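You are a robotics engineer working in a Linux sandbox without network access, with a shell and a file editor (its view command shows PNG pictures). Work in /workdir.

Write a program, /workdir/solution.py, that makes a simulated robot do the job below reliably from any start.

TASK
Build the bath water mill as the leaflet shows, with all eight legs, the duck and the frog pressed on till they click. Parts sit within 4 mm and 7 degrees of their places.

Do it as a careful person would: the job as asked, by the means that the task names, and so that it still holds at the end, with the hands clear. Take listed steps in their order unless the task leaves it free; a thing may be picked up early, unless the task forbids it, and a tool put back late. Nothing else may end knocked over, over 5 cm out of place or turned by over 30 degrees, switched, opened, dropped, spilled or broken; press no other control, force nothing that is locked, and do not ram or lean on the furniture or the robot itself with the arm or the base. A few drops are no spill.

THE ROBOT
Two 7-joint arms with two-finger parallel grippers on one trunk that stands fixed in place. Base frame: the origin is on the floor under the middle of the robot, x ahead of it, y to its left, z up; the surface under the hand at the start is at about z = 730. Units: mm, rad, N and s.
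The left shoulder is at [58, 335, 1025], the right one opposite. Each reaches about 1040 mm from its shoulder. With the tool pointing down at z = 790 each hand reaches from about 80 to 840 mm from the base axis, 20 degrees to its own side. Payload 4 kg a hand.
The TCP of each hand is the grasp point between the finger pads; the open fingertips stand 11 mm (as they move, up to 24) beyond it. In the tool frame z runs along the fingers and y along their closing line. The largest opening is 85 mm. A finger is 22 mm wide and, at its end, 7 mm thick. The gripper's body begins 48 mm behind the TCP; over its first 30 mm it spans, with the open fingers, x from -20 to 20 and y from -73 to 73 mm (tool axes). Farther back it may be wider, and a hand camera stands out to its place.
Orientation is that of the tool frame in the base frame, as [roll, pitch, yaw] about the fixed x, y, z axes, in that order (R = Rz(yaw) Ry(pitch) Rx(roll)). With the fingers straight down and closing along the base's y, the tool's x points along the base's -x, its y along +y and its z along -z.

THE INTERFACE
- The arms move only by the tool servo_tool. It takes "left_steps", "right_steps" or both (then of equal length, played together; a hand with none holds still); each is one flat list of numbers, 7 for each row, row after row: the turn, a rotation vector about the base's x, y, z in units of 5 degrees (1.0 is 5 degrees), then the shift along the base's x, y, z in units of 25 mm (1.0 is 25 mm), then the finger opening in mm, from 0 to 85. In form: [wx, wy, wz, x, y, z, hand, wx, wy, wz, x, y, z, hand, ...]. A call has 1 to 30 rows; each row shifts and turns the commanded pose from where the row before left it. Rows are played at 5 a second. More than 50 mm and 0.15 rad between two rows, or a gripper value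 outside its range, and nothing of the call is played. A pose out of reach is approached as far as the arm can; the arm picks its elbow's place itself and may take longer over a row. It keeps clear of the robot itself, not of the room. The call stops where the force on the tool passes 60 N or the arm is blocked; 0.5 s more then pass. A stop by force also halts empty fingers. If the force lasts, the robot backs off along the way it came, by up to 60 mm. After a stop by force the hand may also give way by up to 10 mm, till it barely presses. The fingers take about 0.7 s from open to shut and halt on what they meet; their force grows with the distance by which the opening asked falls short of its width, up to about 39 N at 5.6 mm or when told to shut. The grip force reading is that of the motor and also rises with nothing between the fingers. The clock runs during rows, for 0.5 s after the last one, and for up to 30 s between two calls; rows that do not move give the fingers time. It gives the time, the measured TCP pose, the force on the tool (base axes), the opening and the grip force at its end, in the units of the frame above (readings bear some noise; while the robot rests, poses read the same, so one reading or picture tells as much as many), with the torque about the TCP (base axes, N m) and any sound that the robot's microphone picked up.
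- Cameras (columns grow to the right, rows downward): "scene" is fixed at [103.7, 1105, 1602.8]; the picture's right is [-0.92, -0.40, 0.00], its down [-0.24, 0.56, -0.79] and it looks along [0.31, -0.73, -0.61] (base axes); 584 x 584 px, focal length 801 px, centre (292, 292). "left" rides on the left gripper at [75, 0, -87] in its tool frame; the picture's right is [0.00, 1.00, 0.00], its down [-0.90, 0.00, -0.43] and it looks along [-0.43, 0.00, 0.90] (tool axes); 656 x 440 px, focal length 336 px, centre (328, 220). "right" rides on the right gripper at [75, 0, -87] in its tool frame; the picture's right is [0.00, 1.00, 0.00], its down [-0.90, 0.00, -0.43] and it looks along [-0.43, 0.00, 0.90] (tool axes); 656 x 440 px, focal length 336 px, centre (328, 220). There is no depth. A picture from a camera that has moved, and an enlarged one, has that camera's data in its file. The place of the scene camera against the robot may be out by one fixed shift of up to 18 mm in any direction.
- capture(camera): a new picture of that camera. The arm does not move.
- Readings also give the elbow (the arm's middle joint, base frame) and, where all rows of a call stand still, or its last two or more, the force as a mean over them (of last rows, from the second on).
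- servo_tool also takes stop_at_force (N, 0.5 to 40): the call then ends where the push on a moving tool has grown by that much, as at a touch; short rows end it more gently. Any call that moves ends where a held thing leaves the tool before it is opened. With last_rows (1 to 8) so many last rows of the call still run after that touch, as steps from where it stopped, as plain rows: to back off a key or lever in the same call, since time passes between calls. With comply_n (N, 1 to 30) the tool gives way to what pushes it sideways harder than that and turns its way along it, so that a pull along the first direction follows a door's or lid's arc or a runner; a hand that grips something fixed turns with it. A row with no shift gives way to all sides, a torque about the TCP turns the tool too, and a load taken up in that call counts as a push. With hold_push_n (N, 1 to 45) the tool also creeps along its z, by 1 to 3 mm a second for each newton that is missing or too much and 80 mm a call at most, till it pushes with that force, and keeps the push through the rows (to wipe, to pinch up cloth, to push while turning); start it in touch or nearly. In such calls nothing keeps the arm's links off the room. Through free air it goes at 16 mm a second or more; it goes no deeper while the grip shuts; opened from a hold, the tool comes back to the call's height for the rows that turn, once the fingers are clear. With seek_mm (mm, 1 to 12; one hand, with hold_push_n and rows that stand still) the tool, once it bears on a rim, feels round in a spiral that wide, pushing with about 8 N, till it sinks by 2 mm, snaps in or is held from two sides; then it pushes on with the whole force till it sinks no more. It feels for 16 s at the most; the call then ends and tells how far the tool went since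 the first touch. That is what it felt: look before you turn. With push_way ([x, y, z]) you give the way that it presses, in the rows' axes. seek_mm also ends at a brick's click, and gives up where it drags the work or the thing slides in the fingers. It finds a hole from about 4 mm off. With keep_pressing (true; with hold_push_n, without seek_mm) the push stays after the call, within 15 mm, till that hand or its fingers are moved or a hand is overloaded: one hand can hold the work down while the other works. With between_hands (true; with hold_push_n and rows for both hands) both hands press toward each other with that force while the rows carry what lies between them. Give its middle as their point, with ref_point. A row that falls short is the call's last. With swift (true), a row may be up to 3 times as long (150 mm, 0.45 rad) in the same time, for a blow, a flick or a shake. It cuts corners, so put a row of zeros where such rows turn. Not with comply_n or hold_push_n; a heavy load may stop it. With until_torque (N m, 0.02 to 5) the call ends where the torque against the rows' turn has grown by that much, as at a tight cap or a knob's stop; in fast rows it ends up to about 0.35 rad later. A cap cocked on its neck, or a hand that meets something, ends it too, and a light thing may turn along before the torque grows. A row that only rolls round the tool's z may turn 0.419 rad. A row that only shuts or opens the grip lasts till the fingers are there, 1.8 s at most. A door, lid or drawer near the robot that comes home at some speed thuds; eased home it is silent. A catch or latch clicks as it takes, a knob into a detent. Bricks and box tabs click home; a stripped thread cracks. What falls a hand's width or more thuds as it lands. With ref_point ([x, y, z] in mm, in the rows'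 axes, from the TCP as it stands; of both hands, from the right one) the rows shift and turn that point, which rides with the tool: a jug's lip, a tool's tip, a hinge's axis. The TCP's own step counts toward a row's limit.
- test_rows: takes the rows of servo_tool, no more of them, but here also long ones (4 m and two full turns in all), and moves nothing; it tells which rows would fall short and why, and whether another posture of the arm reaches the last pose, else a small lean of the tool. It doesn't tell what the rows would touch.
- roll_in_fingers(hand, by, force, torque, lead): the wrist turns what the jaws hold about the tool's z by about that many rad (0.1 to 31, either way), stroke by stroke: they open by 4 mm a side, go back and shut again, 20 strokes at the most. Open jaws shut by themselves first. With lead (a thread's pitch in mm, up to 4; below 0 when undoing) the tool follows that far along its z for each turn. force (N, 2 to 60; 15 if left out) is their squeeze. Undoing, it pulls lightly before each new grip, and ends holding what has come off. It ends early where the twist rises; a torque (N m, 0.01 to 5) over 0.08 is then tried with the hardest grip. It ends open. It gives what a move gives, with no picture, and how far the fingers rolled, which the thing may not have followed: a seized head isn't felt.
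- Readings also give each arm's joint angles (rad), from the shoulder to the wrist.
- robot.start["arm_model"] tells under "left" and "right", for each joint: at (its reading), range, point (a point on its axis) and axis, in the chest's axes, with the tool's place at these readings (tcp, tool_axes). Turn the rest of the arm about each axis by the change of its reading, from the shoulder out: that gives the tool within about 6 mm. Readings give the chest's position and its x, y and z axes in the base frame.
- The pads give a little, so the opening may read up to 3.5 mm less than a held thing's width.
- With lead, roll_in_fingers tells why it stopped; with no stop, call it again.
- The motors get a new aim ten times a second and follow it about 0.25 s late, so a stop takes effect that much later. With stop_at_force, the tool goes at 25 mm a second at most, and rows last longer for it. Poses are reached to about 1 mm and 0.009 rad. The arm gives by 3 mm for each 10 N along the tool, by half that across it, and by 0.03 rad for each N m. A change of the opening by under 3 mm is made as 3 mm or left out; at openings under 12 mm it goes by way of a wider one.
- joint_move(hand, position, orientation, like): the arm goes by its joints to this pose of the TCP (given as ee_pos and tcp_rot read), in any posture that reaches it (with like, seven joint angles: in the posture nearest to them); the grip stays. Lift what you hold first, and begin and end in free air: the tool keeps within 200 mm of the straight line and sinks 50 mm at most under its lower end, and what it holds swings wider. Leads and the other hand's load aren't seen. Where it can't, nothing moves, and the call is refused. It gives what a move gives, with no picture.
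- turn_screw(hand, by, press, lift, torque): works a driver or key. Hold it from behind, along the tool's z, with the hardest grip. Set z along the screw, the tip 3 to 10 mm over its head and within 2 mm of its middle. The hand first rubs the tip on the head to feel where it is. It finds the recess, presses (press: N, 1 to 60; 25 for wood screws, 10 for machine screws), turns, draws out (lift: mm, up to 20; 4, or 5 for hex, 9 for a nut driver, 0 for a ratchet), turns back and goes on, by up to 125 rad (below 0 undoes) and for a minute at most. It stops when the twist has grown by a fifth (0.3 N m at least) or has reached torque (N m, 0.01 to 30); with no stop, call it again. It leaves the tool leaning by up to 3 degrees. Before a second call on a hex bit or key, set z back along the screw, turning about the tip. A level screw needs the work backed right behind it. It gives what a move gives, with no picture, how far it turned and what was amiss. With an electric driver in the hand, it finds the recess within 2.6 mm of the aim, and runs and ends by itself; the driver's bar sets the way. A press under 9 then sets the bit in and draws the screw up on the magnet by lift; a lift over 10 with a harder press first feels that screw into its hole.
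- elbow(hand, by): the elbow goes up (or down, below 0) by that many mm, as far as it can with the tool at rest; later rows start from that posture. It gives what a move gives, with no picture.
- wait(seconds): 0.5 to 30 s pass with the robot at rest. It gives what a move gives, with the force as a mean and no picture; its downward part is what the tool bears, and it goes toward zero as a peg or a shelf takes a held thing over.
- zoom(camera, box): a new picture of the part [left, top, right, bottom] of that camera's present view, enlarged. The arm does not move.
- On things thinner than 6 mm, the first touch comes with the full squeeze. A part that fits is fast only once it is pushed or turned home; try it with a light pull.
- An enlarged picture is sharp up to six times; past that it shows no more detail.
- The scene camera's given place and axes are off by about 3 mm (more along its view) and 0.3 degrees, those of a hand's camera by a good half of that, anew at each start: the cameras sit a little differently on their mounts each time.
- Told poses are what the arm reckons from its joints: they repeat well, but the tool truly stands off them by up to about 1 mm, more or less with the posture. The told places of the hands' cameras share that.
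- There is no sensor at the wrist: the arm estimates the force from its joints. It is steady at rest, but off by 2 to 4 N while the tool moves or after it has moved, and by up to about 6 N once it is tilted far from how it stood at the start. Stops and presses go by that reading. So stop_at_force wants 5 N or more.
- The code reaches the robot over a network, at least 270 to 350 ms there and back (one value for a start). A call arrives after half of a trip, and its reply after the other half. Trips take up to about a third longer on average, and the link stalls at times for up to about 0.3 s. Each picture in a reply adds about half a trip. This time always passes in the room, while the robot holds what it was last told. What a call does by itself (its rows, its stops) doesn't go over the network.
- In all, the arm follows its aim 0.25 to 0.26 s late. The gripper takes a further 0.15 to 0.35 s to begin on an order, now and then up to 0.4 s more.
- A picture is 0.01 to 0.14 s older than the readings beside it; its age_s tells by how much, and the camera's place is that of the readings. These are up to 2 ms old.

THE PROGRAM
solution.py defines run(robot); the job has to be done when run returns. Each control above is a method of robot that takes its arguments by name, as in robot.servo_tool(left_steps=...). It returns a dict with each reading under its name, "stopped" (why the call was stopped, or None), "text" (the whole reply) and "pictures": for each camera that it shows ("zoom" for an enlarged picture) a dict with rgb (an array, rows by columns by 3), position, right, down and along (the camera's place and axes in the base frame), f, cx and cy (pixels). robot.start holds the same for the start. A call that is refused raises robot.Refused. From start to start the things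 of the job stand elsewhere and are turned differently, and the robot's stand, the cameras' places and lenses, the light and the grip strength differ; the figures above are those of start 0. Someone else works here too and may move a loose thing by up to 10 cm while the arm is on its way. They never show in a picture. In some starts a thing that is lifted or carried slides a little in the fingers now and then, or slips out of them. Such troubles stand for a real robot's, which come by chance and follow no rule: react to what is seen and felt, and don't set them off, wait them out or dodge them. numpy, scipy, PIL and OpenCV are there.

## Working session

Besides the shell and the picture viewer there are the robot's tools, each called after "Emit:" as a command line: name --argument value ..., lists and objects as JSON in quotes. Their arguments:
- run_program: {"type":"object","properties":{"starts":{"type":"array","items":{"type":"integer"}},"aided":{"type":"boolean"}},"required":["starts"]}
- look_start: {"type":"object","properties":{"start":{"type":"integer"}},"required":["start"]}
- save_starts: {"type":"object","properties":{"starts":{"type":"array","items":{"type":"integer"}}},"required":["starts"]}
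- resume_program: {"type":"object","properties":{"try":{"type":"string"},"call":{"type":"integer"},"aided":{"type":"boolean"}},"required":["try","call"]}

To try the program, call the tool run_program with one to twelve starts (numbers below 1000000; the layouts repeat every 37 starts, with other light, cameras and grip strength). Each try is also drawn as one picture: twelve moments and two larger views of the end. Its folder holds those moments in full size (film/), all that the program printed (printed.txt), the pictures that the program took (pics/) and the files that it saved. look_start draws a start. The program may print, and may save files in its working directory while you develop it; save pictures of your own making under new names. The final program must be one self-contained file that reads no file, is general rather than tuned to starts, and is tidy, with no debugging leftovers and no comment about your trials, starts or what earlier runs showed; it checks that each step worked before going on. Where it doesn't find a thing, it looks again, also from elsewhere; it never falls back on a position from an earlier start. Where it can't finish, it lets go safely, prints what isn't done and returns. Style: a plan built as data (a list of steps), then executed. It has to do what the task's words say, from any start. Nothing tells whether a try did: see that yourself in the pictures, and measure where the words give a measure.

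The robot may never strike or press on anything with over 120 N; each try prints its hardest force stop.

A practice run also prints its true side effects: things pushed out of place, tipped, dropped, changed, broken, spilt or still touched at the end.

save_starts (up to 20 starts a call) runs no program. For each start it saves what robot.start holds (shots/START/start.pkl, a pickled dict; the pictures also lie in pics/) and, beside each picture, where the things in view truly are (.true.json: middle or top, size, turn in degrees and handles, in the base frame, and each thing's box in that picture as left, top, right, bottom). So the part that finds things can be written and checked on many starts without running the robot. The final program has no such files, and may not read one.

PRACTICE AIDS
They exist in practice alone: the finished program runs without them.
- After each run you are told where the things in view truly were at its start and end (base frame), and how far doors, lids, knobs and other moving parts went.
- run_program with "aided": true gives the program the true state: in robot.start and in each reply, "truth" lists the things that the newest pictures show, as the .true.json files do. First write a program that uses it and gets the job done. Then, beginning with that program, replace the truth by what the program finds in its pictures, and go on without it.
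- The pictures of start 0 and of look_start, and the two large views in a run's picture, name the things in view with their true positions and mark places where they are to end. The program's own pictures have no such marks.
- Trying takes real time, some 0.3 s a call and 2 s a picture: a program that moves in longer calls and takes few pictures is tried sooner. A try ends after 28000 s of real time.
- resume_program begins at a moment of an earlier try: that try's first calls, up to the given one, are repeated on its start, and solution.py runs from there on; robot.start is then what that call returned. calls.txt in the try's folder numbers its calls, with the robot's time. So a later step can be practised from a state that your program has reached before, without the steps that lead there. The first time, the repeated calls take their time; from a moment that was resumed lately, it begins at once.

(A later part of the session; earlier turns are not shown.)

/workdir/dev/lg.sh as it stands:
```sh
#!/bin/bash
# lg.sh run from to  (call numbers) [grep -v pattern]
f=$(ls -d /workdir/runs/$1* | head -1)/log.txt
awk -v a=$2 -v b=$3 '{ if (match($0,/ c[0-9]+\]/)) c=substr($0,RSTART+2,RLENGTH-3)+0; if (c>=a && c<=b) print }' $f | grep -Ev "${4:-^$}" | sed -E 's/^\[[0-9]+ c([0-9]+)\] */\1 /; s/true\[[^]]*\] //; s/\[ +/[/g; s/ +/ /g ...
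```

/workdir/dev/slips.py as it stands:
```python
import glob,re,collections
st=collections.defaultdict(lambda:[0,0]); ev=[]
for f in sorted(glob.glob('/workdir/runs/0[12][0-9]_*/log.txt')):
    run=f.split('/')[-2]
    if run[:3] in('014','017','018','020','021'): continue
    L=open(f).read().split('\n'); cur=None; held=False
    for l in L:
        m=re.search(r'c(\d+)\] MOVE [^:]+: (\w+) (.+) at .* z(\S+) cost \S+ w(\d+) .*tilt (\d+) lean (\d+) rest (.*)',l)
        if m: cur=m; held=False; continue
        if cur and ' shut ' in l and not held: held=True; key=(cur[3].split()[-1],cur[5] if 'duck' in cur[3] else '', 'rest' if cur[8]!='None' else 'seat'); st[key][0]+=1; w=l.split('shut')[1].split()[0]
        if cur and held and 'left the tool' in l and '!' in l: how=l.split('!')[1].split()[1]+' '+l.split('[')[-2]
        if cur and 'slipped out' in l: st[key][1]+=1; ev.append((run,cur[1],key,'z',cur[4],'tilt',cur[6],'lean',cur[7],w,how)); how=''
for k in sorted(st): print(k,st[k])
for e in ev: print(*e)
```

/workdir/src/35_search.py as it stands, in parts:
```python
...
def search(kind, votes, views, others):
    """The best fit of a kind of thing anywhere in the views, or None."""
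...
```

Emit:
run_program --starts '[296,298,299,301,302,304,305,307,308,310,311,312]'

```text
start 296: the program ran to its end; ended at 1935 s after 1001 calls; force stops 0; side effects: none; picture: runs/040_start296/film.png
truly, at the start (base frame, mm): water mill base middle [593.0, 100.0, 744.0], turned -157.0 degrees; yellow notched beam middle [610.0, 370.0, 755.0], turned -90.0 degrees; yellow notched beam middle [681.0, 356.0, 755.0], turned -79.0 degrees; orange paddle wheel middle [612.0, -122.0, 774.0], turned -87.0 degrees; pink paddle wheel middle [617.0, -229.0, 774.0], turned -87.0 degrees; white mill deck middle [721.0, -200.0, 764.0], turned -87.0 degrees; blue mill hopper middle [433.0, -86.0, 751.0], turned 45.0 degrees; blue mill hopper middle [430.0, -197.0, 751.0], turned -64.0 degrees; red mill leg middle [437.0, 319.0, 744.0], turned 136.0 degrees; green mill leg middle [427.0, 527.0, 741.0], turned -47.0 degrees; red mill leg middle [571.0, 520.0, 742.0], turned -152.0 degrees; green mill leg middle [570.0, 327.0, 749.0], turned 167.0 degrees; red mill leg middle [485.0, 342.0, 768.0], turned -90.0 degrees; green mill leg middle [502.0, 413.0, 748.0], turned 171.0 degrees; red mill leg middle [407.0, 396.0, 741.0], turned 48.0 degrees; green mill leg middle [411.0, 351.0, 740.0], turned -141.0 degrees
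truly, at the end (base frame, mm): water mill base middle [594.0, 99.0, 744.0], turned -157.0 degrees; yellow notched beam middle [588.0, 114.0, 813.0], turned -157.0 degrees; yellow notched beam middle [616.0, 48.0, 813.0], turned -157.0 degrees; orange paddle wheel middle [642.0, 98.0, 812.0], turned -157.0 degrees; pink paddle wheel middle [563.0, 64.0, 812.0], turned -157.0 degrees; white mill deck middle [602.0, 82.0, 888.0], turned 23.0 degrees; blue mill hopper middle [549.0, 58.0, 887.0], turned -82.0 degrees; blue mill hopper middle [655.0, 104.0, 887.0], turned 82.0 degrees; red mill leg middle [500.0, 77.0, 777.0], turned -131.0 degrees; green mill leg middle [703.0, 85.0, 851.0], turned 31.0 degrees; red mill leg middle [675.0, 151.0, 777.0], turned -3.0 degrees; green mill leg middle [500.0, 77.0, 851.0], turned -174.0 degrees; red mill leg middle [703.0, 85.0, 777.0], turned -43.0 degrees; green mill leg middle [675.0, 151.0, 851.0], turned 96.0 degrees; red mill leg middle [528.0, 11.0, 777.0], turned -33.0 degrees; green mill leg middle [528.0, 10.0, 851.0], turned 45.0 degrees
17 done; Step 8: the frog slipped out. The mill is built. [1935 c1000] END real 1451

start 298: the program ran to its end; ended at 2151 s after 1045 calls; force stops 0; side effects: none; picture: runs/040_start298/film.png
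truly, at the start (base frame, mm): water mill base middle [595.0, 42.0, 744.0], turned 6.0 degrees; yellow notched beam middle [627.0, 340.0, 755.0], turned -83.0 degrees; yellow notched beam middle [681.0, 342.0, 755.0], turned 92.0 degrees; orange paddle wheel middle [611.0, -184.0, 774.0], turned -100.0 degrees; pink paddle wheel middle [593.0, -290.0, 774.0], turned -100.0 degrees; white mill deck middle [700.0, -283.0, 764.0], turned -100.0 degrees; blue mill hopper middle [442.0, -122.0, 756.0], turned 77.0 degrees; blue mill hopper middle [442.0, -222.0, 764.0], turned 1.0 degrees; red mill leg middle [479.0, 314.0, 748.0], turned -32.0 degrees; green mill leg middle [545.0, 449.0, 748.0], turned 22.0 degrees; red mill leg middle [534.0, 409.0, 748.0], turned 25.0 degrees; green mill leg middle [534.0, 332.0, 749.0], turned 58.0 degrees; red mill leg middle [501.0, 466.0, 746.0], turned 45.0 degrees; green mill leg middle [465.0, 404.0, 748.0], turned -19.0 degrees; red mill leg middle [520.0, 260.0, 749.0], turned 60.0 degrees; green mill leg middle [548.0, 219.0, 749.0], turned -83.0 degrees
truly, at the end (base frame, mm): water mill base middle [594.0, 43.0, 744.0], turned 6.0 degrees; yellow notched beam middle [596.0, 27.0, 813.0], turned -174.0 degrees; yellow notched beam middle [588.0, 98.0, 813.0], turned 6.0 degrees; orange paddle wheel middle [549.0, 58.0, 812.0], turned 6.0 degrees; pink paddle wheel middle [635.0, 66.0, 812.0], turned -174.0 degrees; white mill deck middle [593.0, 63.0, 888.0], turned -174.0 degrees; blue mill hopper middle [534.0, 56.0, 887.0], turned -149.0 degrees; blue mill hopper middle [651.0, 68.0, 887.0], turned 112.0 degrees; red mill leg middle [683.0, 108.0, 777.0], turned 157.0 degrees; green mill leg middle [691.0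, 36.0, 851.0], turned -163.0 degrees; red mill leg middle [502.0, 17.0, 777.0], turned -7.0 degrees; green mill leg middle [683.0, 108.0, 851.0], turned 72.0 degrees; red mill leg middle [494.0, 88.0, 777.0], turned 72.0 degrees; green mill leg middle [494.0, 88.0, 851.0], turned 60.0 degrees; red mill leg middle [690.0, 37.0, 777.0], turned -143.0 degrees; green mill leg middle [502.0, 17.0, 851.0], turned -47.0 degrees
17 done; Step 2: the red leg slipped out. Step 8: the right arm was stopped: stopped (right hand): the held thing left the tool; the commanded pose is now the measured one. Step 8: the duck slipped out. The mill is built. [2151 c1044] END real 1566

start 299: the program ran to its end; ended at 2490 s after 1251 calls; force stops 0; side effects: none; picture: runs/040_start299/film.png
truly, at the start (base frame, mm): water mill base middle [523.0, 73.0, 744.0], turned -88.0 degrees; yellow notched beam middle [510.0, 370.0, 755.0], turned -90.0 degrees; yellow notched beam middle [580.0, 436.0, 755.0], turned -75.0 degrees; orange paddle wheel middle [520.0, -134.0, 774.0], turned -89.0 degrees; pink paddle wheel middle [523.0, -241.0, 774.0], turned -89.0 degrees; white mill deck middle [627.0, -214.0, 764.0], turned -89.0 degrees; blue mill hopper middle [341.0, -101.0, 756.0], turned -29.0 degrees; blue mill hopper middle [426.0, -174.0, 764.0], turned 170.0 degrees; red mill leg middle [468.0, 388.0, 748.0], turned 108.0 degrees; green mill leg middle [459.0, 447.0, 748.0], turned -9.0 degrees; red mill leg middle [513.0, 569.0, 741.0], turned 71.0 degrees; green mill leg middle [361.0, 491.0, 748.0], turned 30.0 degrees; red mill leg middle [479.0, 559.0, 741.0], turned 52.0 degrees; green mill leg middle [407.0, 403.0, 749.0], turned 174.0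 degrees; red mill leg middle [439.0, 255.0, 748.0], turned 27.0 degrees; green mill leg middle [355.0, 253.0, 748.0], turned 80.0 degrees
truly, at the end (base frame, mm): water mill base middle [523.0, 74.0, 744.0], turned -88.0 degrees; yellow notched beam middle [507.0, 73.0, 813.0], turned -88.0 degrees; yellow notched beam middle [579.0, 75.0, 813.0], turned -88.0 degrees; orange paddle wheel middle [541.0, 117.0, 812.0], turned -88.0 degrees; pink paddle wheel middle [545.0, 32.0, 812.0], turned -88.0 degrees; white mill deck middle [543.0, 75.0, 888.0], turned -88.0 degrees; blue mill hopper middle [545.0, 18.0, 887.0], turned -171.0 degrees; blue mill hopper middle [542.0, 133.0, 887.0], turned -134.0 degrees; red mill leg middle [504.0, 168.0, 777.0], turned 31.0 degrees; green mill leg middle [504.0, 168.0, 851.0], turned 93.0 degrees; red mill leg middle [510.0, -22.0, 777.0], turned -143.0 degrees; green mill leg middle [576.0, 170.0, 851.0], turned 73.0 degrees; red mill leg middle [576.0, 171.0, 777.0], turned 107.0 degrees; green mill leg middle [510.0, -22.0, 851.0], turned 67.0 degrees; red mill leg middle [582.0, -19.0, 777.0], turned 157.0 degrees; green mill leg middle [582.0, -19.0, 851.0], turned -66.0 degrees
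17 done; Step 2: the red leg slipped out. Step 8: the duck is not where it was. Step 8: the duck slipped out. Step 8: the duck slipped out. The mill is built. [2490 c1250] END real 1640

start 301: the program ran to its end; ended at 1718 s after 880 calls; force stops 0; side effects: none; picture: runs/040_start301/film.png
truly, at the start (base frame, mm): water mill base middle [451.0, -32.0, 744.0], turned -146.0 degrees; yellow notched beam middle [510.0, 270.0, 755.0], turned -90.0 degrees; yellow notched beam middle [552.0, 223.0, 755.0], turned 87.0 degrees; orange paddle wheel middle [494.0, -235.0, 774.0], turned -89.0 degrees; pink paddle wheel middle [496.0, -342.0, 774.0], turned -89.0 degrees; white mill deck middle [601.0, -315.0, 764.0], turned -89.0 degrees; blue mill hopper middle [371.0, -230.0, 766.0], turned -89.0 degrees; blue mill hopper middle [332.0, -314.0, 764.0], turned 146.0 degrees; red mill leg middle [565.0, 361.0, 748.0], turned 32.0 degrees; green mill leg middle [454.0, 417.0, 742.0], turned 138.0 degrees; red mill leg middle [371.0, 295.0, 748.0], turned 26.0 degrees; green mill leg middle [413.0, 435.0, 740.0], turned 40.0 degrees; red mill leg middle [359.0, 215.0, 748.0], turned 98.0 degrees; green mill leg middle [434.0, 284.0, 748.0], turned 45.0 degrees; red mill leg middle [362.0, 154.0, 748.0], turned 26.0 degrees; green mill leg middle [308.0, 146.0, 740.0], turned 117.0 degrees
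truly, at the end (base frame, mm): water mill base middle [451.0, -32.0, 744.0], turned -147.0 degrees; yellow notched beam middle [482.0, -79.0, 813.0], turned -147.0 degrees; yellow notched beam middle [442.0, -18.0, 813.0], turned 33.0 degrees; orange paddle wheel middle [498.0, -25.0, 812.0], turned 34.0 degrees; pink paddle wheel middle [426.0, -71.0, 812.0], turned -146.0 degrees; white mill deck middle [462.0, -48.0, 888.0], turned -147.0 degrees; blue mill hopper middle [510.0, -16.0, 887.0], turned 52.0 degrees; blue mill hopper middle [413.0, -80.0, 887.0], turned -88.0 degrees; red mill leg middle [402.0, -131.0, 777.0], turned 61.0 degrees; green mill leg middle [402.0, -131.0, 851.0], turned 57.0 degrees; red mill leg middle [521.0, 34.0, 777.0], turned 65.0 degrees; green mill leg middle [521.0, 34.0, 851.0], turned -116.0 degrees; red mill leg middle [561.0, -27.0, 777.0], turned 49.0 degrees; green mill leg middle [362.0, -70.0, 851.0], turned 136.0 degrees; red mill leg middle [362.0, -71.0, 777.0], turned 126.0 degrees; green mill leg middle [561.0, -27.0, 851.0], turned -75.0 degrees
17 done; Step 5: the green leg slipped out. The mill is built. [1718 c879] END real 1329

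start 302: the program ran to its end; ended at 1733 s after 966 calls; force stops 0; side effects: none; picture: runs/040_start302/film.png
truly, at the start (base frame, mm): water mill base middle [578.0, -9.0, 744.0], turned -95.0 degrees; yellow notched beam middle [558.0, 271.0, 755.0], turned -97.0 degrees; yellow notched beam middle [622.0, 263.0, 755.0], turned -97.0 degrees; orange paddle wheel middle [550.0, -227.0, 774.0], turned -90.0 degrees; pink paddle wheel middle [550.0, -334.0, 774.0], turned -90.0 degrees; white mill deck middle [655.0, -310.0, 764.0], turned -90.0 degrees; blue mill hopper middle [423.0, -165.0, 756.0], turned -49.0 degrees; blue mill hopper middle [352.0, -280.0, 747.0], turned -157.0 degrees; red mill leg middle [421.0, 358.0, 748.0], turned 61.0 degrees; green mill leg middle [513.0, 390.0, 748.0], turned 17.0 degrees; red mill leg middle [437.0, 314.0, 768.0], turned -97.0 degrees; green mill leg middle [523.0, 323.0, 749.0], turned -13.0 degrees; red mill leg middle [467.0, 416.0, 747.0], turned 127.0 degrees; green mill leg middle [471.0, 357.0, 749.0], turned -26.0 degrees; red mill leg middle [382.0, 127.0, 741.0], turned 45.0 degrees; green mill leg middle [473.0, 160.0, 748.0], turned -118.0 degrees
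truly, at the end (base frame, mm): water mill base middle [579.0, -7.0, 744.0], turned -95.0 degrees; yellow notched beam middle [563.0, -5.0, 813.0], turned -95.0 degrees; yellow notched beam middle [635.0, -12.0, 813.0], turned 85.0 degrees; orange paddle wheel middle [603.0, 34.0, 812.0], turned -95.0 degrees; pink paddle wheel middle [594.0, -51.0, 812.0], turned -95.0 degrees; white mill deck middle [600.0, -8.0, 888.0], turned -95.0 degrees; blue mill hopper middle [605.0, 50.0, 887.0], turned 84.0 degrees; blue mill hopper middle [594.0, -66.0, 887.0], turned -27.0 degrees; red mill leg middle [555.0, -100.0, 777.0], turned 53.0 degrees; green mill leg middle [572.0, 89.0, 851.0], turned 93.0 degrees; red mill leg middle [643.0, 83.0, 777.0], turned -122.0 degrees; green mill leg middle [643.0, 83.0, 851.0], turned 101.0 degrees; red mill leg middle [572.0, 89.0, 777.0], turned 169.0 degrees; green mill leg middle [555.0, -100.0, 851.0], turned 58.0 degrees; red mill leg middle [626.0, -106.0, 777.0], turned -89.0 degrees; green mill leg middle [627.0, -107.0, 851.0], turned -91.0 degrees
17 done; Step 5: the green leg slipped out. Step 7: the hopper is not held fit for its seat. The mill is built. [1733 c965] END real 1307

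start 304: the program ran to its end; ended at 1824 s after 952 calls; force stops 0; side effects: none; picture: runs/040_start304/film.png
truly, at the start (base frame, mm): water mill base middle [678.0, 91.0, 744.0], turned -33.0 degrees; yellow notched beam middle [644.0, 429.0, 755.0], turned -87.0 degrees; yellow notched beam middle [725.0, 488.0, 755.0], turned -91.0 degrees; orange paddle wheel middle [676.0, -155.0, 774.0], turned -95.0 degrees; pink paddle wheel middle [666.0, -262.0, 774.0], turned -95.0 degrees; white mill deck middle [773.0, -247.0, 764.0], turned -95.0 degrees; blue mill hopper middle [535.0, -121.0, 765.0], turned 143.0 degrees; blue mill hopper middle [546.0, -226.0, 766.0], turned -95.0 degrees; red mill leg middle [586.0, 360.0, 748.0], turned 87.0 degrees; green mill leg middle [573.0, 452.0, 748.0], turned -9.0 degrees; red mill leg middle [605.0, 518.0, 742.0], turned 18.0 degrees; green mill leg middle [522.0, 473.0, 748.0], turned 100.0 degrees; red mill leg middle [587.0, 319.0, 749.0], turned 35.0 degrees; green mill leg middle [467.0, 278.0, 741.0], turned 57.0 degrees; red mill leg middle [473.0, 393.0, 740.0], turned 106.0 degrees; green mill leg middle [472.0, 226.0, 741.0], turned -161.0 degrees
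truly, at the end (base frame, mm): water mill base middle [678.0, 91.0, 744.0], turned -33.0 degrees; yellow notched beam middle [709.0, 138.0, 813.0], turned -33.0 degrees; yellow notched beam middle [670.0, 77.0, 813.0], turned 147.0 degrees; orange paddle wheel middle [654.0, 131.0, 812.0], turned -33.0 degrees; pink paddle wheel middle [725.0, 85.0, 812.0], turned -33.0 degrees; white mill deck middle [689.0, 108.0, 888.0], turned -33.0 degrees; blue mill hopper middle [738.0, 77.0, 887.0], turned 147.0 degrees; blue mill hopper middle [641.0, 140.0, 887.0], turned -48.0 degrees; red mill leg middle [629.0, 190.0, 777.0], turned 44.0 degrees; green mill leg middle [629.0, 190.0, 851.0], turned 104.0 degrees; red mill leg middle [590.0, 129.0, 777.0], turned 114.0 degrees; green mill leg middle [750.0, 26.0, 851.0], turned -167.0 degrees; red mill leg middle [749.0, 26.0, 777.0], turned -170.0 degrees; green mill leg middle [590.0, 129.0, 851.0], turned -59.0 degrees; red mill leg middle [789.0, 86.0, 777.0], turned -150.0 degrees; green mill leg middle [789.0, 87.0, 851.0], turned 55.0 degrees
17 done; Step 2: the red leg slipped out. Step 8: the duck is not held fit for its seat. The mill is built. [1824 c952] END real 1274

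start 305: the program ran to its end; ended at 2530 s after 1253 calls; force stops 0; side effects: none; picture: runs/040_start305/film.png
truly, at the start (base frame, mm): water mill base middle [521.0, 80.0, 744.0], turned -95.0 degrees; yellow notched beam middle [513.0, 366.0, 755.0], turned -87.0 degrees; yellow notched beam middle [577.0, 331.0, 755.0], turned -102.0 degrees; orange paddle wheel middle [529.0, -123.0, 774.0], turned -92.0 degrees; pink paddle wheel middle [521.0, -293.0, 774.0], turned 173.0 degrees; white mill deck middle [631.0, -210.0, 764.0], turned -92.0 degrees; blue mill hopper middle [370.0, -82.0, 764.0], turned 42.0 degrees; blue mill hopper middle [394.0, -172.0, 764.0], turned -154.0 degrees; red mill leg middle [421.0, 428.0, 748.0], turned -68.0 degrees; green mill leg middle [502.0, 508.0, 744.0], turned 101.0 degrees; red mill leg middle [452.0, 507.0, 740.0], turned 92.0 degrees; green mill leg middle [356.0, 446.0, 748.0], turned 166.0 degrees; red mill leg middle [365.0, 342.0, 748.0], turned -71.0 degrees; green mill leg middle [367.0, 510.0, 740.0], turned 159.0 degrees; red mill leg middle [316.0, 511.0, 740.0], turned -85.0 degrees; green mill leg middle [381.0, 263.0, 749.0], turned 20.0 degrees
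truly, at the end (base frame, mm): water mill base middle [521.0, 80.0, 744.0], turned -95.0 degrees; yellow notched beam middle [577.0, 76.0, 813.0], turned 85.0 degrees; yellow notched beam middle [505.0, 82.0, 813.0], turned -95.0 degrees; orange paddle wheel middle [543.0, 121.0, 812.0], turned -94.0 degrees; pink paddle wheel middle [537.0, 36.0, 812.0], turned -95.0 degrees; white mill deck middle [541.0, 79.0, 888.0], turned 86.0 degrees; blue mill hopper middle [547.0, 138.0, 887.0], turned -16.0 degrees; blue mill hopper middle [537.0, 22.0, 887.0], turned -125.0 degrees; red mill leg middle [584.0, 170.0, 777.0], turned 106.0 degrees; green mill leg middle [569.0, -19.0, 851.0], turned -91.0 degrees; red mill leg middle [497.0, -13.0, 777.0], turned 51.0 degrees; green mill leg middle [585.0, 170.0, 851.0], turned -179.0 degrees; red mill leg middle [569.0, -19.0, 777.0], turned 160.0 degrees; green mill leg middle [497.0, -13.0, 851.0], turned -161.0 degrees; red mill leg middle [512.0, 176.0, 777.0], turned 75.0 degrees; green mill leg middle [512.0, 177.0, 851.0], turned 84.0 degrees
17 done; Step 4: the pink wheel is not where it was. Step 4: the pink wheel slipped out. Step 6: the deck slipped out. Step 8: the frog is not where it was. Step 8: the right arm was stopped: stopped (right hand): the held thing left the tool; the commanded pose is now the measured one. Step 8: the duck slip [2529 c1252] END real 1627

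start 307: the program ran to its end; ended at 1738 s after 937 calls; force stops 0; side effects: none; picture: runs/040_start307/film.png
truly, at the start (base frame, mm): water mill base middle [621.0, 94.0, 744.0], turned -174.0 degrees; yellow notched beam middle [687.0, 420.0, 755.0], turned 94.0 degrees; yellow notched beam middle [733.0, 373.0, 755.0], turned -92.0 degrees; orange paddle wheel middle [646.0, -135.0, 774.0], turned -89.0 degrees; pink paddle wheel middle [647.0, -242.0, 774.0], turned -89.0 degrees; white mill deck middle [806.0, -278.0, 760.0], turned 81.0 degrees; blue mill hopper middle [514.0, -91.0, 764.0], turned -123.0 degrees; blue mill hopper middle [524.0, -220.0, 766.0], turned -89.0 degrees; red mill leg middle [526.0, 495.0, 748.0], turned -142.0 degrees; green mill leg middle [578.0, 504.0, 748.0], turned -157.0 degrees; red mill leg middle [545.0, 408.0, 768.0], turned -92.0 degrees; green mill leg middle [630.0, 492.0, 748.0], turned 86.0 degrees; red mill leg middle [624.0, 449.0, 749.0], turned 103.0 degrees; green mill leg middle [544.0, 314.0, 749.0], turned -103.0 degrees; red mill leg middle [523.0, 263.0, 748.0], turned 2.0 degrees; green mill leg middle [482.0, 359.0, 740.0], turned 67.0 degrees
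truly, at the end (base frame, mm): water mill base middle [621.0, 94.0, 744.0], turned -174.0 degrees; yellow notched beam middle [627.0, 38.0, 813.0], turned -174.0 degrees; yellow notched beam middle [620.0, 110.0, 813.0], turned 6.0 degrees; orange paddle wheel middle [666.0, 78.0, 812.0], turned -174.0 degrees; pink paddle wheel middle [580.0, 70.0, 812.0], turned 6.0 degrees; white mill deck middle [623.0, 74.0, 888.0], turned -174.0 degrees; blue mill hopper middle [681.0, 81.0, 887.0], turned -92.0 degrees; blue mill hopper middle [566.0, 68.0, 887.0], turned 85.0 degrees; red mill leg middle [533.0, 28.0, 777.0], turned 64.0 degrees; green mill leg middle [721.0, 48.0, 851.0], turned -177.0 degrees; red mill leg middle [722.0, 48.0, 777.0], turned 2.0 degrees; green mill leg middle [714.0, 120.0, 851.0], turned 121.0 degrees; red mill leg middle [525.0, 100.0, 777.0], turned 73.0 degrees; green mill leg middle [525.0, 100.0, 851.0], turned -72.0 degrees; red mill leg middle [714.0, 120.0, 777.0], turned 84.0 degrees; green mill leg middle [532.0, 28.0, 851.0], turned -166.0 degrees
17 done; Step 5: the green leg is not held fit for its seat. Step 6: the deck slipped out. The mill is built. [1738 c937] END real 1338

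start 308: the program ran to its end; ended at 1816 s after 972 calls; force stops 0; side effects: none; picture: runs/040_start308/film.png
truly, at the start (base frame, mm): water mill base middle [512.0, -66.0, 744.0], turned -85.0 degrees; yellow notched beam middle [610.0, 220.0, 755.0], turned -90.0 degrees; yellow notched beam middle [682.0, 153.0, 755.0], turned 89.0 degrees; orange paddle wheel middle [600.0, -277.0, 774.0], turned -90.0 degrees; pink paddle wheel middle [600.0, -384.0, 774.0], turned -90.0 degrees; white mill deck middle [705.0, -360.0, 764.0], turned -90.0 degrees; blue mill hopper middle [440.0, -240.0, 764.0], turned -89.0 degrees; blue mill hopper middle [477.0, -360.0, 766.0], turned -90.0 degrees; red mill leg middle [515.0, 294.0, 748.0], turned 35.0 degrees; green mill leg middle [399.0, 293.0, 741.0], turned -13.0 degrees; red mill leg middle [462.0, 193.0, 749.0], turned 1.0 degrees; green mill leg middle [407.0, 418.0, 741.0], turned -36.0 degrees; red mill leg middle [515.0, 186.0, 749.0], turned -27.0 degrees; green mill leg middle [543.0, 232.0, 749.0], turned 95.0 degrees; red mill leg middle [459.0, 139.0, 748.0], turned 55.0 degrees; green mill leg middle [540.0, 136.0, 768.0], turned -90.0 degrees
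truly, at the end (base frame, mm): water mill base middle [512.0, -65.0, 744.0], turned -85.0 degrees; yellow notched beam middle [496.0, -66.0, 813.0], turned 95.0 degrees; yellow notched beam middle [568.0, -61.0, 813.0], turned -86.0 degrees; orange paddle wheel middle [529.0, -21.0, 812.0], turned -86.0 degrees; pink paddle wheel middle [536.0, -106.0, 812.0], turned -86.0 degrees; white mill deck middle [532.0, -64.0, 888.0], turned 95.0 degrees; blue mill hopper middle [528.0, -7.0, 887.0], turned -75.0 degrees; blue mill hopper middle [537.0, -123.0, 887.0], turned 128.0 degrees; red mill leg middle [575.0, -155.0, 777.0], turned 80.0 degrees; green mill leg middle [503.0, -161.0, 851.0], turned -85.0 degrees; green mill leg middle [488.0, 28.0, 851.0], turned -49.0 degrees; red mill leg middle [489.0, 29.0, 777.0], turned 150.0 degrees; red mill leg middle [504.0, -161.0, 777.0], turned 152.0 degrees; green mill leg middle [575.0, -155.0, 851.0], turned 131.0 degrees; yellow duck figure middle [532.0, -64.0, 920.0], turned -85.0 degrees; green frog figure middle [456.0, -19.0, 766.0], turned -79.0 degrees
17 done; Step 8: the frog is not where it was. The mill is built. [1816 c971] END real 1325

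start 310: the program ran to its end; ended at 1626 s after 905 calls; force stops 0; side effects: none; picture: runs/040_start310/film.png
truly, at the start (base frame, mm): water mill base middle [545.0, 91.0, 744.0], turned -16.0 degrees; yellow notched beam middle [560.0, 370.0, 755.0], turned -90.0 degrees; yellow notched beam middle [610.0, 347.0, 755.0], turned -98.0 degrees; orange paddle wheel middle [556.0, -124.0, 774.0], turned -91.0 degrees; pink paddle wheel middle [555.0, -231.0, 774.0], turned -91.0 degrees; white mill deck middle [660.0, -208.0, 764.0], turned -91.0 degrees; blue mill hopper middle [433.0, -115.0, 766.0], turned -91.0 degrees; blue mill hopper middle [399.0, -207.0, 764.0], turned 76.0 degrees; red mill leg middle [511.0, 520.0, 740.0], turned 173.0 degrees; green mill leg middle [590.0, 519.0, 740.0], turned 45.0 degrees; red mill leg middle [393.0, 478.0, 746.0], turned 109.0 degrees; green mill leg middle [512.0, 394.0, 749.0], turned -54.0 degrees; red mill leg middle [463.0, 326.0, 749.0], turned -28.0 degrees; green mill leg middle [437.0, 421.0, 749.0], turned 47.0 degrees; red mill leg middle [363.0, 333.0, 740.0], turned 87.0 degrees; green mill leg middle [501.0, 196.0, 740.0], turned 86.0 degrees
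truly, at the end (base frame, mm): water mill base middle [545.0, 91.0, 744.0], turned -16.0 degrees; yellow notched beam middle [561.0, 145.0, 813.0], turned -16.0 degrees; yellow notched beam middle [541.0, 76.0, 813.0], turned -16.0 degrees; orange paddle wheel middle [510.0, 122.0, 812.0], turned -16.0 degrees; pink paddle wheel middle [592.0, 98.0, 812.0], turned -16.0 degrees; white mill deck middle [551.0, 111.0, 888.0], turned 164.0 degrees; blue mill hopper middle [495.0, 126.0, 887.0], turned -73.0 degrees; blue mill hopper middle [607.0, 95.0, 887.0], turned -72.0 degrees; red mill leg middle [449.0, 102.0, 777.0], turned -144.0 degrees; green mill leg middle [470.0, 171.0, 851.0], turned 81.0 degrees; red mill leg middle [652.0, 119.0, 777.0], turned 27.0 degrees; green mill leg middle [633.0, 49.0, 851.0], turned -150.0 degrees; red mill leg middle [469.0, 171.0, 777.0], turned 164.0 degrees; green mill leg middle [652.0, 119.0, 851.0], turned -146.0 degrees; red mill leg middle [632.0, 49.0, 777.0], turned -176.0 degrees; green mill leg middle [450.0, 102.0, 851.0], turned -8.0 degrees
17 done; Step 6: the deck slipped out. The mill is built. [1626 c905] END real 1265

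start 311: the program ran to its end; ended at 1656 s after 871 calls; force stops 0; side effects: none; picture: runs/040_start311/film.png
truly, at the start (base frame, mm): water mill base middle [578.0, 4.0, 744.0], turned -13.0 degrees; yellow notched beam middle [610.0, 320.0, 755.0], turned -90.0 degrees; yellow notched beam middle [675.0, 320.0, 755.0], turned -90.0 degrees; orange paddle wheel middle [603.0, -184.0, 774.0], turned -85.0 degrees; pink paddle wheel middle [613.0, -291.0, 774.0], turned -85.0 degrees; white mill deck middle [767.0, -320.0, 761.0], turned -73.0 degrees; blue mill hopper middle [455.0, -147.0, 764.0], turned 93.0 degrees; blue mill hopper middle [425.0, -321.0, 747.0], turned 126.0 degrees; red mill leg middle [490.0, 514.0, 741.0], turned 69.0 degrees; green mill leg middle [548.0, 548.0, 741.0], turned -87.0 degrees; red mill leg middle [465.0, 350.0, 749.0], turned -178.0 degrees; green mill leg middle [498.0, 401.0, 748.0], turned 168.0 degrees; red mill leg middle [602.0, 467.0, 742.0], turned 25.0 degrees; green mill leg middle [539.0, 328.0, 748.0], turned 43.0 degrees; red mill leg middle [414.0, 247.0, 740.0], turned 145.0 degrees; green mill leg middle [418.0, 352.0, 740.0], turned -50.0 degrees
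truly, at the end (base frame, mm): water mill base middle [578.0, 4.0, 744.0], turned -13.0 degrees; yellow notched beam middle [591.0, 59.0, 813.0], turned 167.0 degrees; yellow notched beam middle [575.0, -12.0, 813.0], turned -13.0 degrees; orange paddle wheel middle [541.0, 34.0, 812.0], turned -13.0 degrees; pink paddle wheel middle [625.0, 14.0, 812.0], turned -13.0 degrees; white mill deck middle [583.0, 24.0, 888.0], turned -13.0 degrees; blue mill hopper middle [640.0, 11.0, 887.0], turned 142.0 degrees; blue mill hopper middle [527.0, 38.0, 887.0], turned -157.0 degrees; red mill leg middle [667.0, -33.0, 777.0], turned 19.0 degrees; green mill leg middle [667.0, -33.0, 851.0], turned 31.0 degrees; red mill leg middle [482.0, 10.0, 777.0], turned -53.0 degrees; green mill leg middle [498.0, 80.0, 851.0], turned -160.0 degrees; red mill leg middle [683.0, 37.0, 777.0], turned 82.0 degrees; green mill leg middle [482.0, 10.0, 851.0], turned -104.0 degrees; red mill leg middle [498.0, 80.0, 777.0], turned -72.0 degrees; green mill leg middle [683.0, 37.0, 851.0], turned 94.0 degrees
17 done; Step 2: the red leg has moved. Step 2: the red leg is not where it was. The mill is built. [1656 c871] END real 1180

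start 312: the program ran to its end; ended at 1797 s after 922 calls; force stops 0; side effects: none; picture: runs/040_start312/film.png
truly, at the start (base frame, mm): water mill base middle [545.0, -30.0, 744.0], turned -12.0 degrees; yellow notched beam middle [583.0, 343.0, 755.0], turned -87.0 degrees; yellow notched beam middle [625.0, 270.0, 755.0], turned -90.0 degrees; orange paddle wheel middle [558.0, -241.0, 774.0], turned -71.0 degrees; pink paddle wheel middle [579.0, -342.0, 774.0], turned -87.0 degrees; white mill deck middle [682.0, -312.0, 764.0], turned -87.0 degrees; blue mill hopper middle [415.0, -179.0, 756.0], turned -86.0 degrees; blue mill hopper middle [454.0, -325.0, 766.0], turned -87.0 degrees; red mill leg middle [528.0, 293.0, 748.0], turned 111.0 degrees; green mill leg middle [384.0, 331.0, 740.0], turned 161.0 degrees; red mill leg middle [476.0, 281.0, 749.0], turned -130.0 degrees; green mill leg middle [491.0, 418.0, 740.0], turned -171.0 degrees; red mill leg middle [395.0, 229.0, 746.0], turned -115.0 degrees; green mill leg middle [471.0, 335.0, 748.0], turned 175.0 degrees; red mill leg middle [559.0, 195.0, 749.0], turned 5.0 degrees; green mill leg middle [382.0, 131.0, 740.0], turned 58.0 degrees
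truly, at the end (base frame, mm): water mill base middle [546.0, -31.0, 744.0], turned -12.0 degrees; yellow notched beam middle [543.0, -46.0, 813.0], turned -12.0 degrees; yellow notched beam middle [558.0, 24.0, 813.0], turned 168.0 degrees; orange paddle wheel middle [509.0, -2.0, 812.0], turned -11.0 degrees; pink paddle wheel middle [592.0, -20.0, 812.0], turned -12.0 degrees; white mill deck middle [550.0, -12.0, 888.0], turned -12.0 degrees; blue mill hopper middle [493.0, 0.0, 887.0], turned -66.0 degrees; blue mill hopper middle [607.0, -24.0, 887.0], turned 87.0 degrees; red mill leg middle [636.0, -65.0, 777.0], turned -76.0 degrees; green mill leg middle [464.0, 43.0, 851.0], turned -2.0 degrees; red mill leg middle [449.0, -27.0, 777.0], turned 85.0 degrees; green mill leg middle [450.0, -27.0, 851.0], turned -149.0 degrees; red mill leg middle [650.0, 5.0, 777.0], turned -133.0 degrees; green mill leg middle [636.0, -66.0, 851.0], turned -132.0 degrees; red mill leg middle [464.0, 44.0, 777.0], turned 74.0 degrees; green mill leg middle [651.0, 5.0, 851.0], turned -165.0 degrees
17 done; Step 4: the pink wheel has moved. Step 4: the pink wheel is not where it was. The mill is built. [1796 c922] END real 1310
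```

```bash
cd /workdir; python3 tmp/slips.py | grep -E "^040" | sed -E 's/np.float64//g; s/ +/ /g' | cut -c1-150; for s in 296 298 299 301 302 304 305 307 308 310 311 312; do echo $s $(grep -h -E "DONE (frog|duck)|DOUBT|BOOKED" runs/040_start$s/log.txt | sed -E 's/^\[[^]]*\] //; s/ todo.*//; s/local \[[^]]*\]//; s/ +/ /g') snaps $(grep -c "heard: snap" runs/040_start$s/log.txt); done
```

```text
040_start296 frog REAL servo_tool dt 7 [ 679. -101. 926.] from [ -8. -2. 167.] ['w34'] ['tilt 28 lean 30'] [((108.0), [708, 3, 746])]
040_start298 red leg REAL servo_tool dt 3 [543. 384. 818.] from [ 9. -24. 72.] ['w21'] ['tilt 1 lean 90'] [((14.0), [530, 380, 745])]
040_start298 duck REAL joint_move dt 14 [ 675. -201. 804.] from [169. 128. 50.] ['w44'] ['tilt 25 lean 60'] [((24.0), [654, -212, 763])]
040_start299 red leg REAL joint_move dt 12 [442. 259. 824.] from [ -26. -129. 77.] ['w21'] ['tilt 25 lean 65'] [((50.0), [407, 295, 747])]
040_start299 duck REAL servo_tool dt 3 [ 604. -304. 823.] from [ 0. -6. 70.] ['w42'] ['tilt 30 lean 90'] [((24.0), [591, -284, 754])]
040_start299 duck REAL servo_tool dt 6 [ 596. -139. 892.] from [ 6. 0. 129.] ['w32'] ['tilt 15 lean 15'] [((59.0), [643, -104, 754])]
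040_start301 green leg REAL joint_move dt 10 [378. 135. 853.] from [ -55. -149. 105.] ['w21'] ['tilt 25 lean 65'] [((32.0), [353, 115, 740])]
040_start302 green leg REAL joint_move dt 8 [458. 242. 837.] from [ -14. -116. 88.] ['w21'] ['tilt 25 lean 65'] [((60.0), [444, 300, 750])]
040_start304 red leg REAL joint_move dt 8 [553. 240. 812.] from [ -33. -120. 64.] ['w21'] ['tilt 25 lean 65'] [((66.0), [493, 213, 741])]
040_start305 pink wheel REAL joint_move dt 7 [ 553. -160. 908.] from [ 52. 133. 133.] ['w36'] ['tilt 1 lean 13'] [((27.0), [538, -182, 775])]
040_start305 deck REAL servo_tool dt 6 [ 630. -211. 944.] from [ -0. 0. 179.] ['w24'] ['tilt 0 lean 0'] [((3.0), [632, -213, 765])]
040_start305 duck REAL joint_move dt 17 [ 568. -154. 825.] from [160. 116. 70.] ['w44'] ['tilt 25 lean 60'] [((70.0), [509, -191, 754])]
040_start307 deck REAL servo_tool dt 4 [ 802. -279. 831.] from [-3. 0. 70.] ['w24'] ['tilt 9 lean 24'] [((7.0), [807, -284, 762])]
040_start310 deck REAL joint_move dt 8 [ 645. -129. 947.] from [-16. 78. 183.] ['w24'] ['tilt 12 lean 12'] [((16.0), [650, -144, 763])]
296 BOOKED pink wheel DONE frog err [1. 2.8] DONE duck err [2. 0.7] snaps 10
298 DONE frog err [0.9 3. ] DONE duck err [1.5 0.5] snaps 10
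299 BOOKED orange wheel DONE frog err [0.3 0.5] DONE duck err [1.7 0.5] snaps 10
301 DONE frog err [1.4 3.8] DONE duck err [2. 1.6] snaps 10
302 DONE frog err [0.6 2.2] DONE duck err [1.6 0.6] snaps 10
304 DONE frog err [0.2 2.6] DONE duck err [1.8 0.8] snaps 10
305 BOOKED pink wheel DONE frog err [0.3 1.2] DONE duck err [1.5 1. ] snaps 10
307 DONE frog err [1.1 3.7] DONE duck err [1.8 0.6] snaps 10
308 DONE frog err [1.3 5.2] DONE duck err [1.9 0.5] snaps 10
310 DONE frog err [0.7 2.9] DONE duck err [1.9 0.3] snaps 10
311 DONE frog err [2. 3.7] DONE duck err [2. 0.8] snaps 10
312 DONE frog err [1.7 1.4] DONE duck err [1.6 0.4] snaps 10
```

```bash
cd /workdir; for s in 298 305; do echo == $s; grep -B9 -A6 "arm was stopped" runs/040_start$s/log.txt | grep -v STOCK | sed -E 's/^\[[0-9]+ c([0-9]+)\] */\1 /; s/ +/ /g' | cut -c1-175; done
```

```text
== 298
932 check 0.87/89 mv=[ 0.3 -0.2 -0.5] rot=[ 2.6 -0. 0.3] 
932 check 0.78/90 mv=[-0.3 -0. -1. ] rot=[ 2.7 -0.3 -0.1] 
932 DONE frog local [-50.5 -52. 15.8] err [0.9 3. ] todo 1 cpu 223 real 1437
939 inspect-refine duck 0.94/332 mv=[-0. 0.8 -0.4] turn=0 z=[-0.99, 0.08, 0.1] 
939 MOVE duck: right duck at [ 506.2 -329.3 754. ] z0.1 cost 7.5 w44 gap 10.0 tilt 25 lean 60 rest ([680.0, -190.0, 738.0], 1.0)
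943 confirm 0.96/160 mv=[ 0.4 -0.1 0.1] rot=[-0.5 0. 0.1] 
949 shut 42.4 F [ 0.6 -1.5 1.6]
952 measure 0.81/126 mv=[ 0.2 -1.2 -0.3] rot=[-1.5 -0.1 0.9] 
956 ! right joint_move stopped (right hand): the held thing left the tool; the commanded pose [ 675.3 -201. 804.2] [ 1.4 -1.6 0.8]
Step 8: the right arm was stopped: stopped (right hand): the held thing left the tool; the commanded pose is now the measured one.
Step 8: the duck slipped out.
1003 inspect-refine duck 0.97/292 mv=[0.3 0.7 0. ] turn=1 z=[-0.0, -0.0, 1.0] 
1003 MOVE duck: right duck at [ 654.7 -211.1 763. ] z1.0 cost 1.6 w32 gap 10.0 tilt 15 lean 15 rest None
1008 watch 0.83/462 mv=[ 0.4 -1.9 -0. ] rot=[-0. 0. 0.] [ 0.2 -0. 0.6 0.4 -0.8 -2.3]
1012 confirm 0.96/141 mv=[-0.1 0.2 0. ] rot=[-0.1 -0.5 -0.1] 
== 305
1101 check 0.71/72 mv=[ 0.9 0.6 -0.8] rot=[2.6 0.6 0.1] 
1101 check 0.80/60 mv=[ 0.4 0.3 -0.7] rot=[ 1.8 1.3 -0.1] 
1101 DONE frog local [-50.1 -52. 16.2] err [0.3 1.2] todo 1 cpu 205 real 1456
1108 inspect-refine duck 0.94/347 mv=[-0.5 -0.3 -0.2] turn=1 z=[-0.34, -0.94, 0.1] 
1108 MOVE duck: right duck at [ 408.6 -270.8 754.7] z0.1 cost 7.0 w44 gap 10.0 tilt 25 lean 60 rest ([610.0, -130.0, 738.0], 1.0)
1111 confirm 0.95/158 mv=[-0.1 -0. -0. ] rot=[-0.3 -0.2 0.1] 
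1117 shut 42.0 F [ 1.5 0.2 -0.1]
1120 measure 0.82/129 mv=[0.3 0.3 0. ] rot=[-0.5 -2.7 0.8] 
1122 ! right joint_move stopped (right hand): the held thing left the tool; the commanded pose [ 568.5 -154.5 824.8] [ 0.8 0.7 -2.1]
Step 8: the right arm was stopped: stopped (right hand): the held thing left the tool; the commanded pose is now the measured one.
Step 8: the duck slipped out.
1172 inspect-refine duck 0.95/328 mv=[-1.8 0.6 1.2] turn=0 z=[-0.99, -0.06, 0.13] 
1172 MOVE duck: left duck at [ 507.4 -190.3 755.6] z0.1 cost 8.0 w42 gap 10.0 tilt 25 lean 60 rest ([600.0, -240.0, 738.0], 1.0)
1176 confirm 0.95/158 mv=[0.6 0.2 0.1] rot=[-0.1 -0.2 0.2] 
1182 shut 41.2 F [-2.3 -1.7 2.2]
```

```bash
cd /workdir; cat > tmp/rate.py <<'E'
import re,glob,collections
N=collections.Counter(); S=collections.Counter()
for f in sorted(glob.glob('runs/*/log.txt')):
    if int(f[5:8])<16 or f[5:8]=='039': continue
    key=None
    for l in open(f):
        m=re.search(r'MOVE .*?: \w+ (.*?) at .* (w\d+) gap .* lean (\d+) rest (None)?',l)
        if m: key=(m.group(1).replace('red ','').replace('green ','').replace('pink ','').replace('orange ',''),m.group(2)); N[key]+=1
        if key and re.match(r'Step \d: the .* slipped out',l): S[key]+=1
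for k in sorted(N): print(k,S[k],N[k],f'{S[k]/N[k]:.3f}')
E
python3 tmp/rate.py; grep -h TRUTH runs/0[23]*/log.txt | awk '{print $7}' | tr '\n' ' '; echo; W=200 dev/lg.sh 040_start308 790 900 "STOCK|via" | grep -A28 "MOVE frog" | tail -24
```

```text
('beam', 'w10') 13 45 0.289
('beam', 'w18') 5 265 0.019
('beam', 'w23') 0 10 0.000
('beam', 'w73') 0 12 0.000
('deck', 'w24') 4 117 0.034
('duck', 'w32') 4 116 0.034
('duck', 'w40') 1 4 0.250
('duck', 'w42') 1 13 0.077
('duck', 'w44') 3 80 0.037
('frog', 'w34') 3 188 0.016
('hopper', 'w15') 0 1 0.000
('hopper', 'w54') 3 256 0.012
('leg', 'w21') 26 1105 0.024
('leg', 'w61') 1 43 0.023
('wheel', 'w36') 3 242 0.012
('wheel', 'w72') 0 5 0.000
-163.3 0.8 1.2 0.9 0.2 0.2 1.0 0.5 1.0 -1.0 0.7 -0.3 1.1 -0.8 -0.5 -1.4 1.2 0.5 0.4 -0.3 -0.7 -0.9 -2.0 -0.1 1.7 0.9 1.9 -2.0 -0.1 1.4 -7.5 0.2 -1.3 -0.1 0.1 0.6 -0.8 2.1 -2.1 -1.1 -0.8 1.4 -2.0 -3.3 0.7 4.1 -1.3 0.3 0.0 -2.8 -2.8 0.9 -0.3 -1.2 -0.3 0.7 1.0 -1.8 2.2 -1.2 
853 measure 0.47/126 mv=[0 1.1 -0.7] rot=[-0.8 0.7 0.9] 
859 watch 0.74/349 mv=[0.7 0.8 0.1] rot=[0.1 -0 0.4] [0.4 0.5 -0.3 -0 -1.3 -0.5]
859 measure 0.71/213 mv=[0.5 0.8 -0 ] rot=[2.9 0.6 -0.4] 
862 watch 0.73/308 mv=[0.5 0.8 0.1] rot=[0 -0 0.3] [0.1 0.5 -0.5 0.1 -1.2 -0.4]
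862 measure 0.58/204 mv=[-0.1 1 -0.3] rot=[2.3 0.8 0 ] 
865 watch 0.74/319 mv=[0.5 0.5 0 ] rot=[0 -0 0.3] [0.2 0.3 -0.3 0 -1.2 -0.5]
865 measure 0.62/203 mv=[-0 0.7 -0.7] rot=[2.1 -0.9 -0 ] 
868 watch 0.75/328 mv=[0.5 0.6 0 ] rot=[0 -0 0.3] [0.2 0.3 -0.2 0 -1.2 -0.5]
868 measure 0.62/207 mv=[0.1 0.6 -0.3] rot=[2.3 1.6 0.3] 
871 watch 0.73/312 mv=[0.5 0.7 0 ] rot=[-0 0 0.3] [0.2 0.4 -0.5 0 -1 -0.3]
871 measure 0.63/205 mv=[0 1.1 -0.5] rot=[1.9 0.4 0.4] 
874 watch 0.74/307 mv=[0.4 0.6 0 ] rot=[-0 -0 0.3] [0.3 0.3 -0.2 0 -1.2 -0.5]
874 measure 0.62/207 mv=[0.1 0.6 -0.5] rot=[2.7 -1 -1.9] 
877 ! right servo_tool None heard: snap [447.1 -18.6 783.1] [-0.9 0.8 21.4]
877 press 22 {} clicked=True at [447.1 -18.6 783.1] F [-0.9 0.8 21.4]
879 let go at [447.2 -18.5 783.1] F [3.1 4.4 4.4] part [-49.7 -52.2 16 ]
887 watch 0.76/404 mv=[0.7 0.6 0 ] rot=[0 0 0.2] [0.2 0 -0.1 -0.5 -0.9 -0.2]
887 check 0.79/239 mv=[-0.3 0.3 -0.9] rot=[-0.3 1.6 5 ] 
887 check 0.59/98 mv=[-0.6 -0.9 -0.3] rot=[2.1 1.3 -0.4] 
887 check 0.74/86 mv=[0.1 1 -0.5] rot=[2.5 -0.3 -0.1] 
887 DONE frog local [-50.2 -52.9 15.6] err [1.3 5.2] todo 1 cpu 153 real 1211
894 inspect-refine duck 0.93/358 mv=[0.3 0.2 0.6] turn=1 z=[-0.56, -0.82, 0.1] 
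894 MOVE duck: right duck at [459.3 -440.4 754.2] z0.1 cost 7.3 w44 gap 10.0 tilt 35 lean 50 rest ([680.0, 200.0, 738.0], 1.0)
897 confirm 0.93/174 mv=[-0.4 1.7 -0 ] rot=[0.1 0.5 -0 ] 
```

```bash
cd /workdir; grep -l "TRUTH frog .* yaw -7.5" runs/*/log.txt; W=200 dev/lg.sh 040_start308 700 856 "STOCK|via" | grep -E "frog|confirm|shut|measure " | tail -14; cat dev/show.py
```

```text
runs/026_start77/log.txt
756 confirm 0.76/111 mv=[-0 2.2 -0.1] rot=[-0.3 -0.4 0.2] 
762 shut 52.8 F [1.7 2.8 2.6]
765 measure 0.73/78 mv=[-0.9 0.6 -1.4] rot=[0 0.1 0 ] 
770 measure 0.78/170 mv=[-0.5 0.3 -0.5] rot=[-0.1 0.3 0 ] 
773 measure 0.71/164 mv=[-0.6 0.4 -0.2] rot=[0.1 0.4 -0 ] 
776 measure 0.70/162 mv=[-0.7 0.3 -0.5] rot=[0.1 0.4 -0 ] 
792 inspect-refine frog 0.44/292 mv=[1 0.6 0.6] turn=3 z=[-0.0, -0.27, 0.96] 
Step 8: the frog is not where it was.
835 inspect-refine frog 0.83/329 mv=[-0 0.5 0.9] turn=3 z=[0.03, 0.02, 1.0] 
835 MOVE frog: right frog at [686.4 -550.4 749.3] z1.0 cost 0.9 w34 gap 10.0 tilt 28 lean 30 rest None
844 confirm 0.92/124 mv=[-0.3 1.5 -0 ] rot=[0.9 -0 1 ] 
844 confirm-refine frog 0.92/124 mv=[-0.4 1.6 -0 ] turn=2 z=[0.03, 0.01, 1.0] 
850 shut 34.6 F [2 4.2 1.8]
853 measure 0.47/126 mv=[0 1.1 -0.7] rot=[-0.8 0.7 0.9] 
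import sys,glob,cv2,numpy as np
d=sys.argv[1]; d=sorted(glob.glob(f'/workdir/runs/{d}*'),key=len)[0]
fs=[f for a in sys.argv[2:] for f in sorted(glob.glob(f'{d}/f{int(a.split(":")[0]):04d}_{a.split(":")[1] if ":" in a else ""}*.jpg'))]
ims=[]
for f in fs:
    im=cv2.imread(f)
    for i in range(0,im.shape[1],656):
        p=im[:,i:i+656].copy(); cv2.putText(p,f.split('/')[-1][1:-4],(5,20),0,.6,(255,255,255),2); ims.append(p)
c=3 if len(ims) not in(1,2,4) else 2; c=min(c,len(ims))
while len(ims)%c: ims.append(ims[0]*0)
S=np.vstack([np.hstack(ims[i:i+c]) for i in range(0,len(ims),c)])
if c==3: S=cv2.resize(S,None,fx=.8,fy=.8,interpolation=cv2.INTER_AREA)
cv2.imwrite('/workdir/tmp/a.png',S)
```

```bash
cd /workdir/dev; python3 - <<'E'
import cv2,glob,numpy as np
d='/workdir/runs/040_start308/'
ims=[]
for pat in ('f0835_inspectfro*','f0844_confirm[0-9]*','f0853_measure*','f0874_measure*','f0887_check*'):
    f=sorted(glob.glob(d+pat))[0]; im=cv2.imread(f)
    for i in range(0,im.shape[1],656):
        p=im[:,i:i+656]; m=(p[...,0]>200)&(p[...,1]<80)&(p[...,2]>200); ys,xs=np.nonzero(m)
        if len(xs)<5: continue
        cx,cy=np.median(xs),np.median(ys); r=max(np.percentile(np.abs(xs-cx),98),np.percentile(np.abs(ys-cy),98))*1.35
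        q=cv2.warpAffine(p,np.array([[160/r,0,160-cx*160/r],[0,160/r,160-cy*160/r]]),(320,320),flags=cv2.INTER_CUBIC)
        cv2.putText(q,pat[1:12],(4,16),0,.5,(255,255,255),1); ims.append(q)
while len(ims)%4: ims.append(ims[0]*0)
cv2.imwrite('/workdir/tmp/a.png',np.vstack([np.hstack(ims[i:i+4]) for i in range(0,len(ims),4)]))
E
```

```text
(no output)
```

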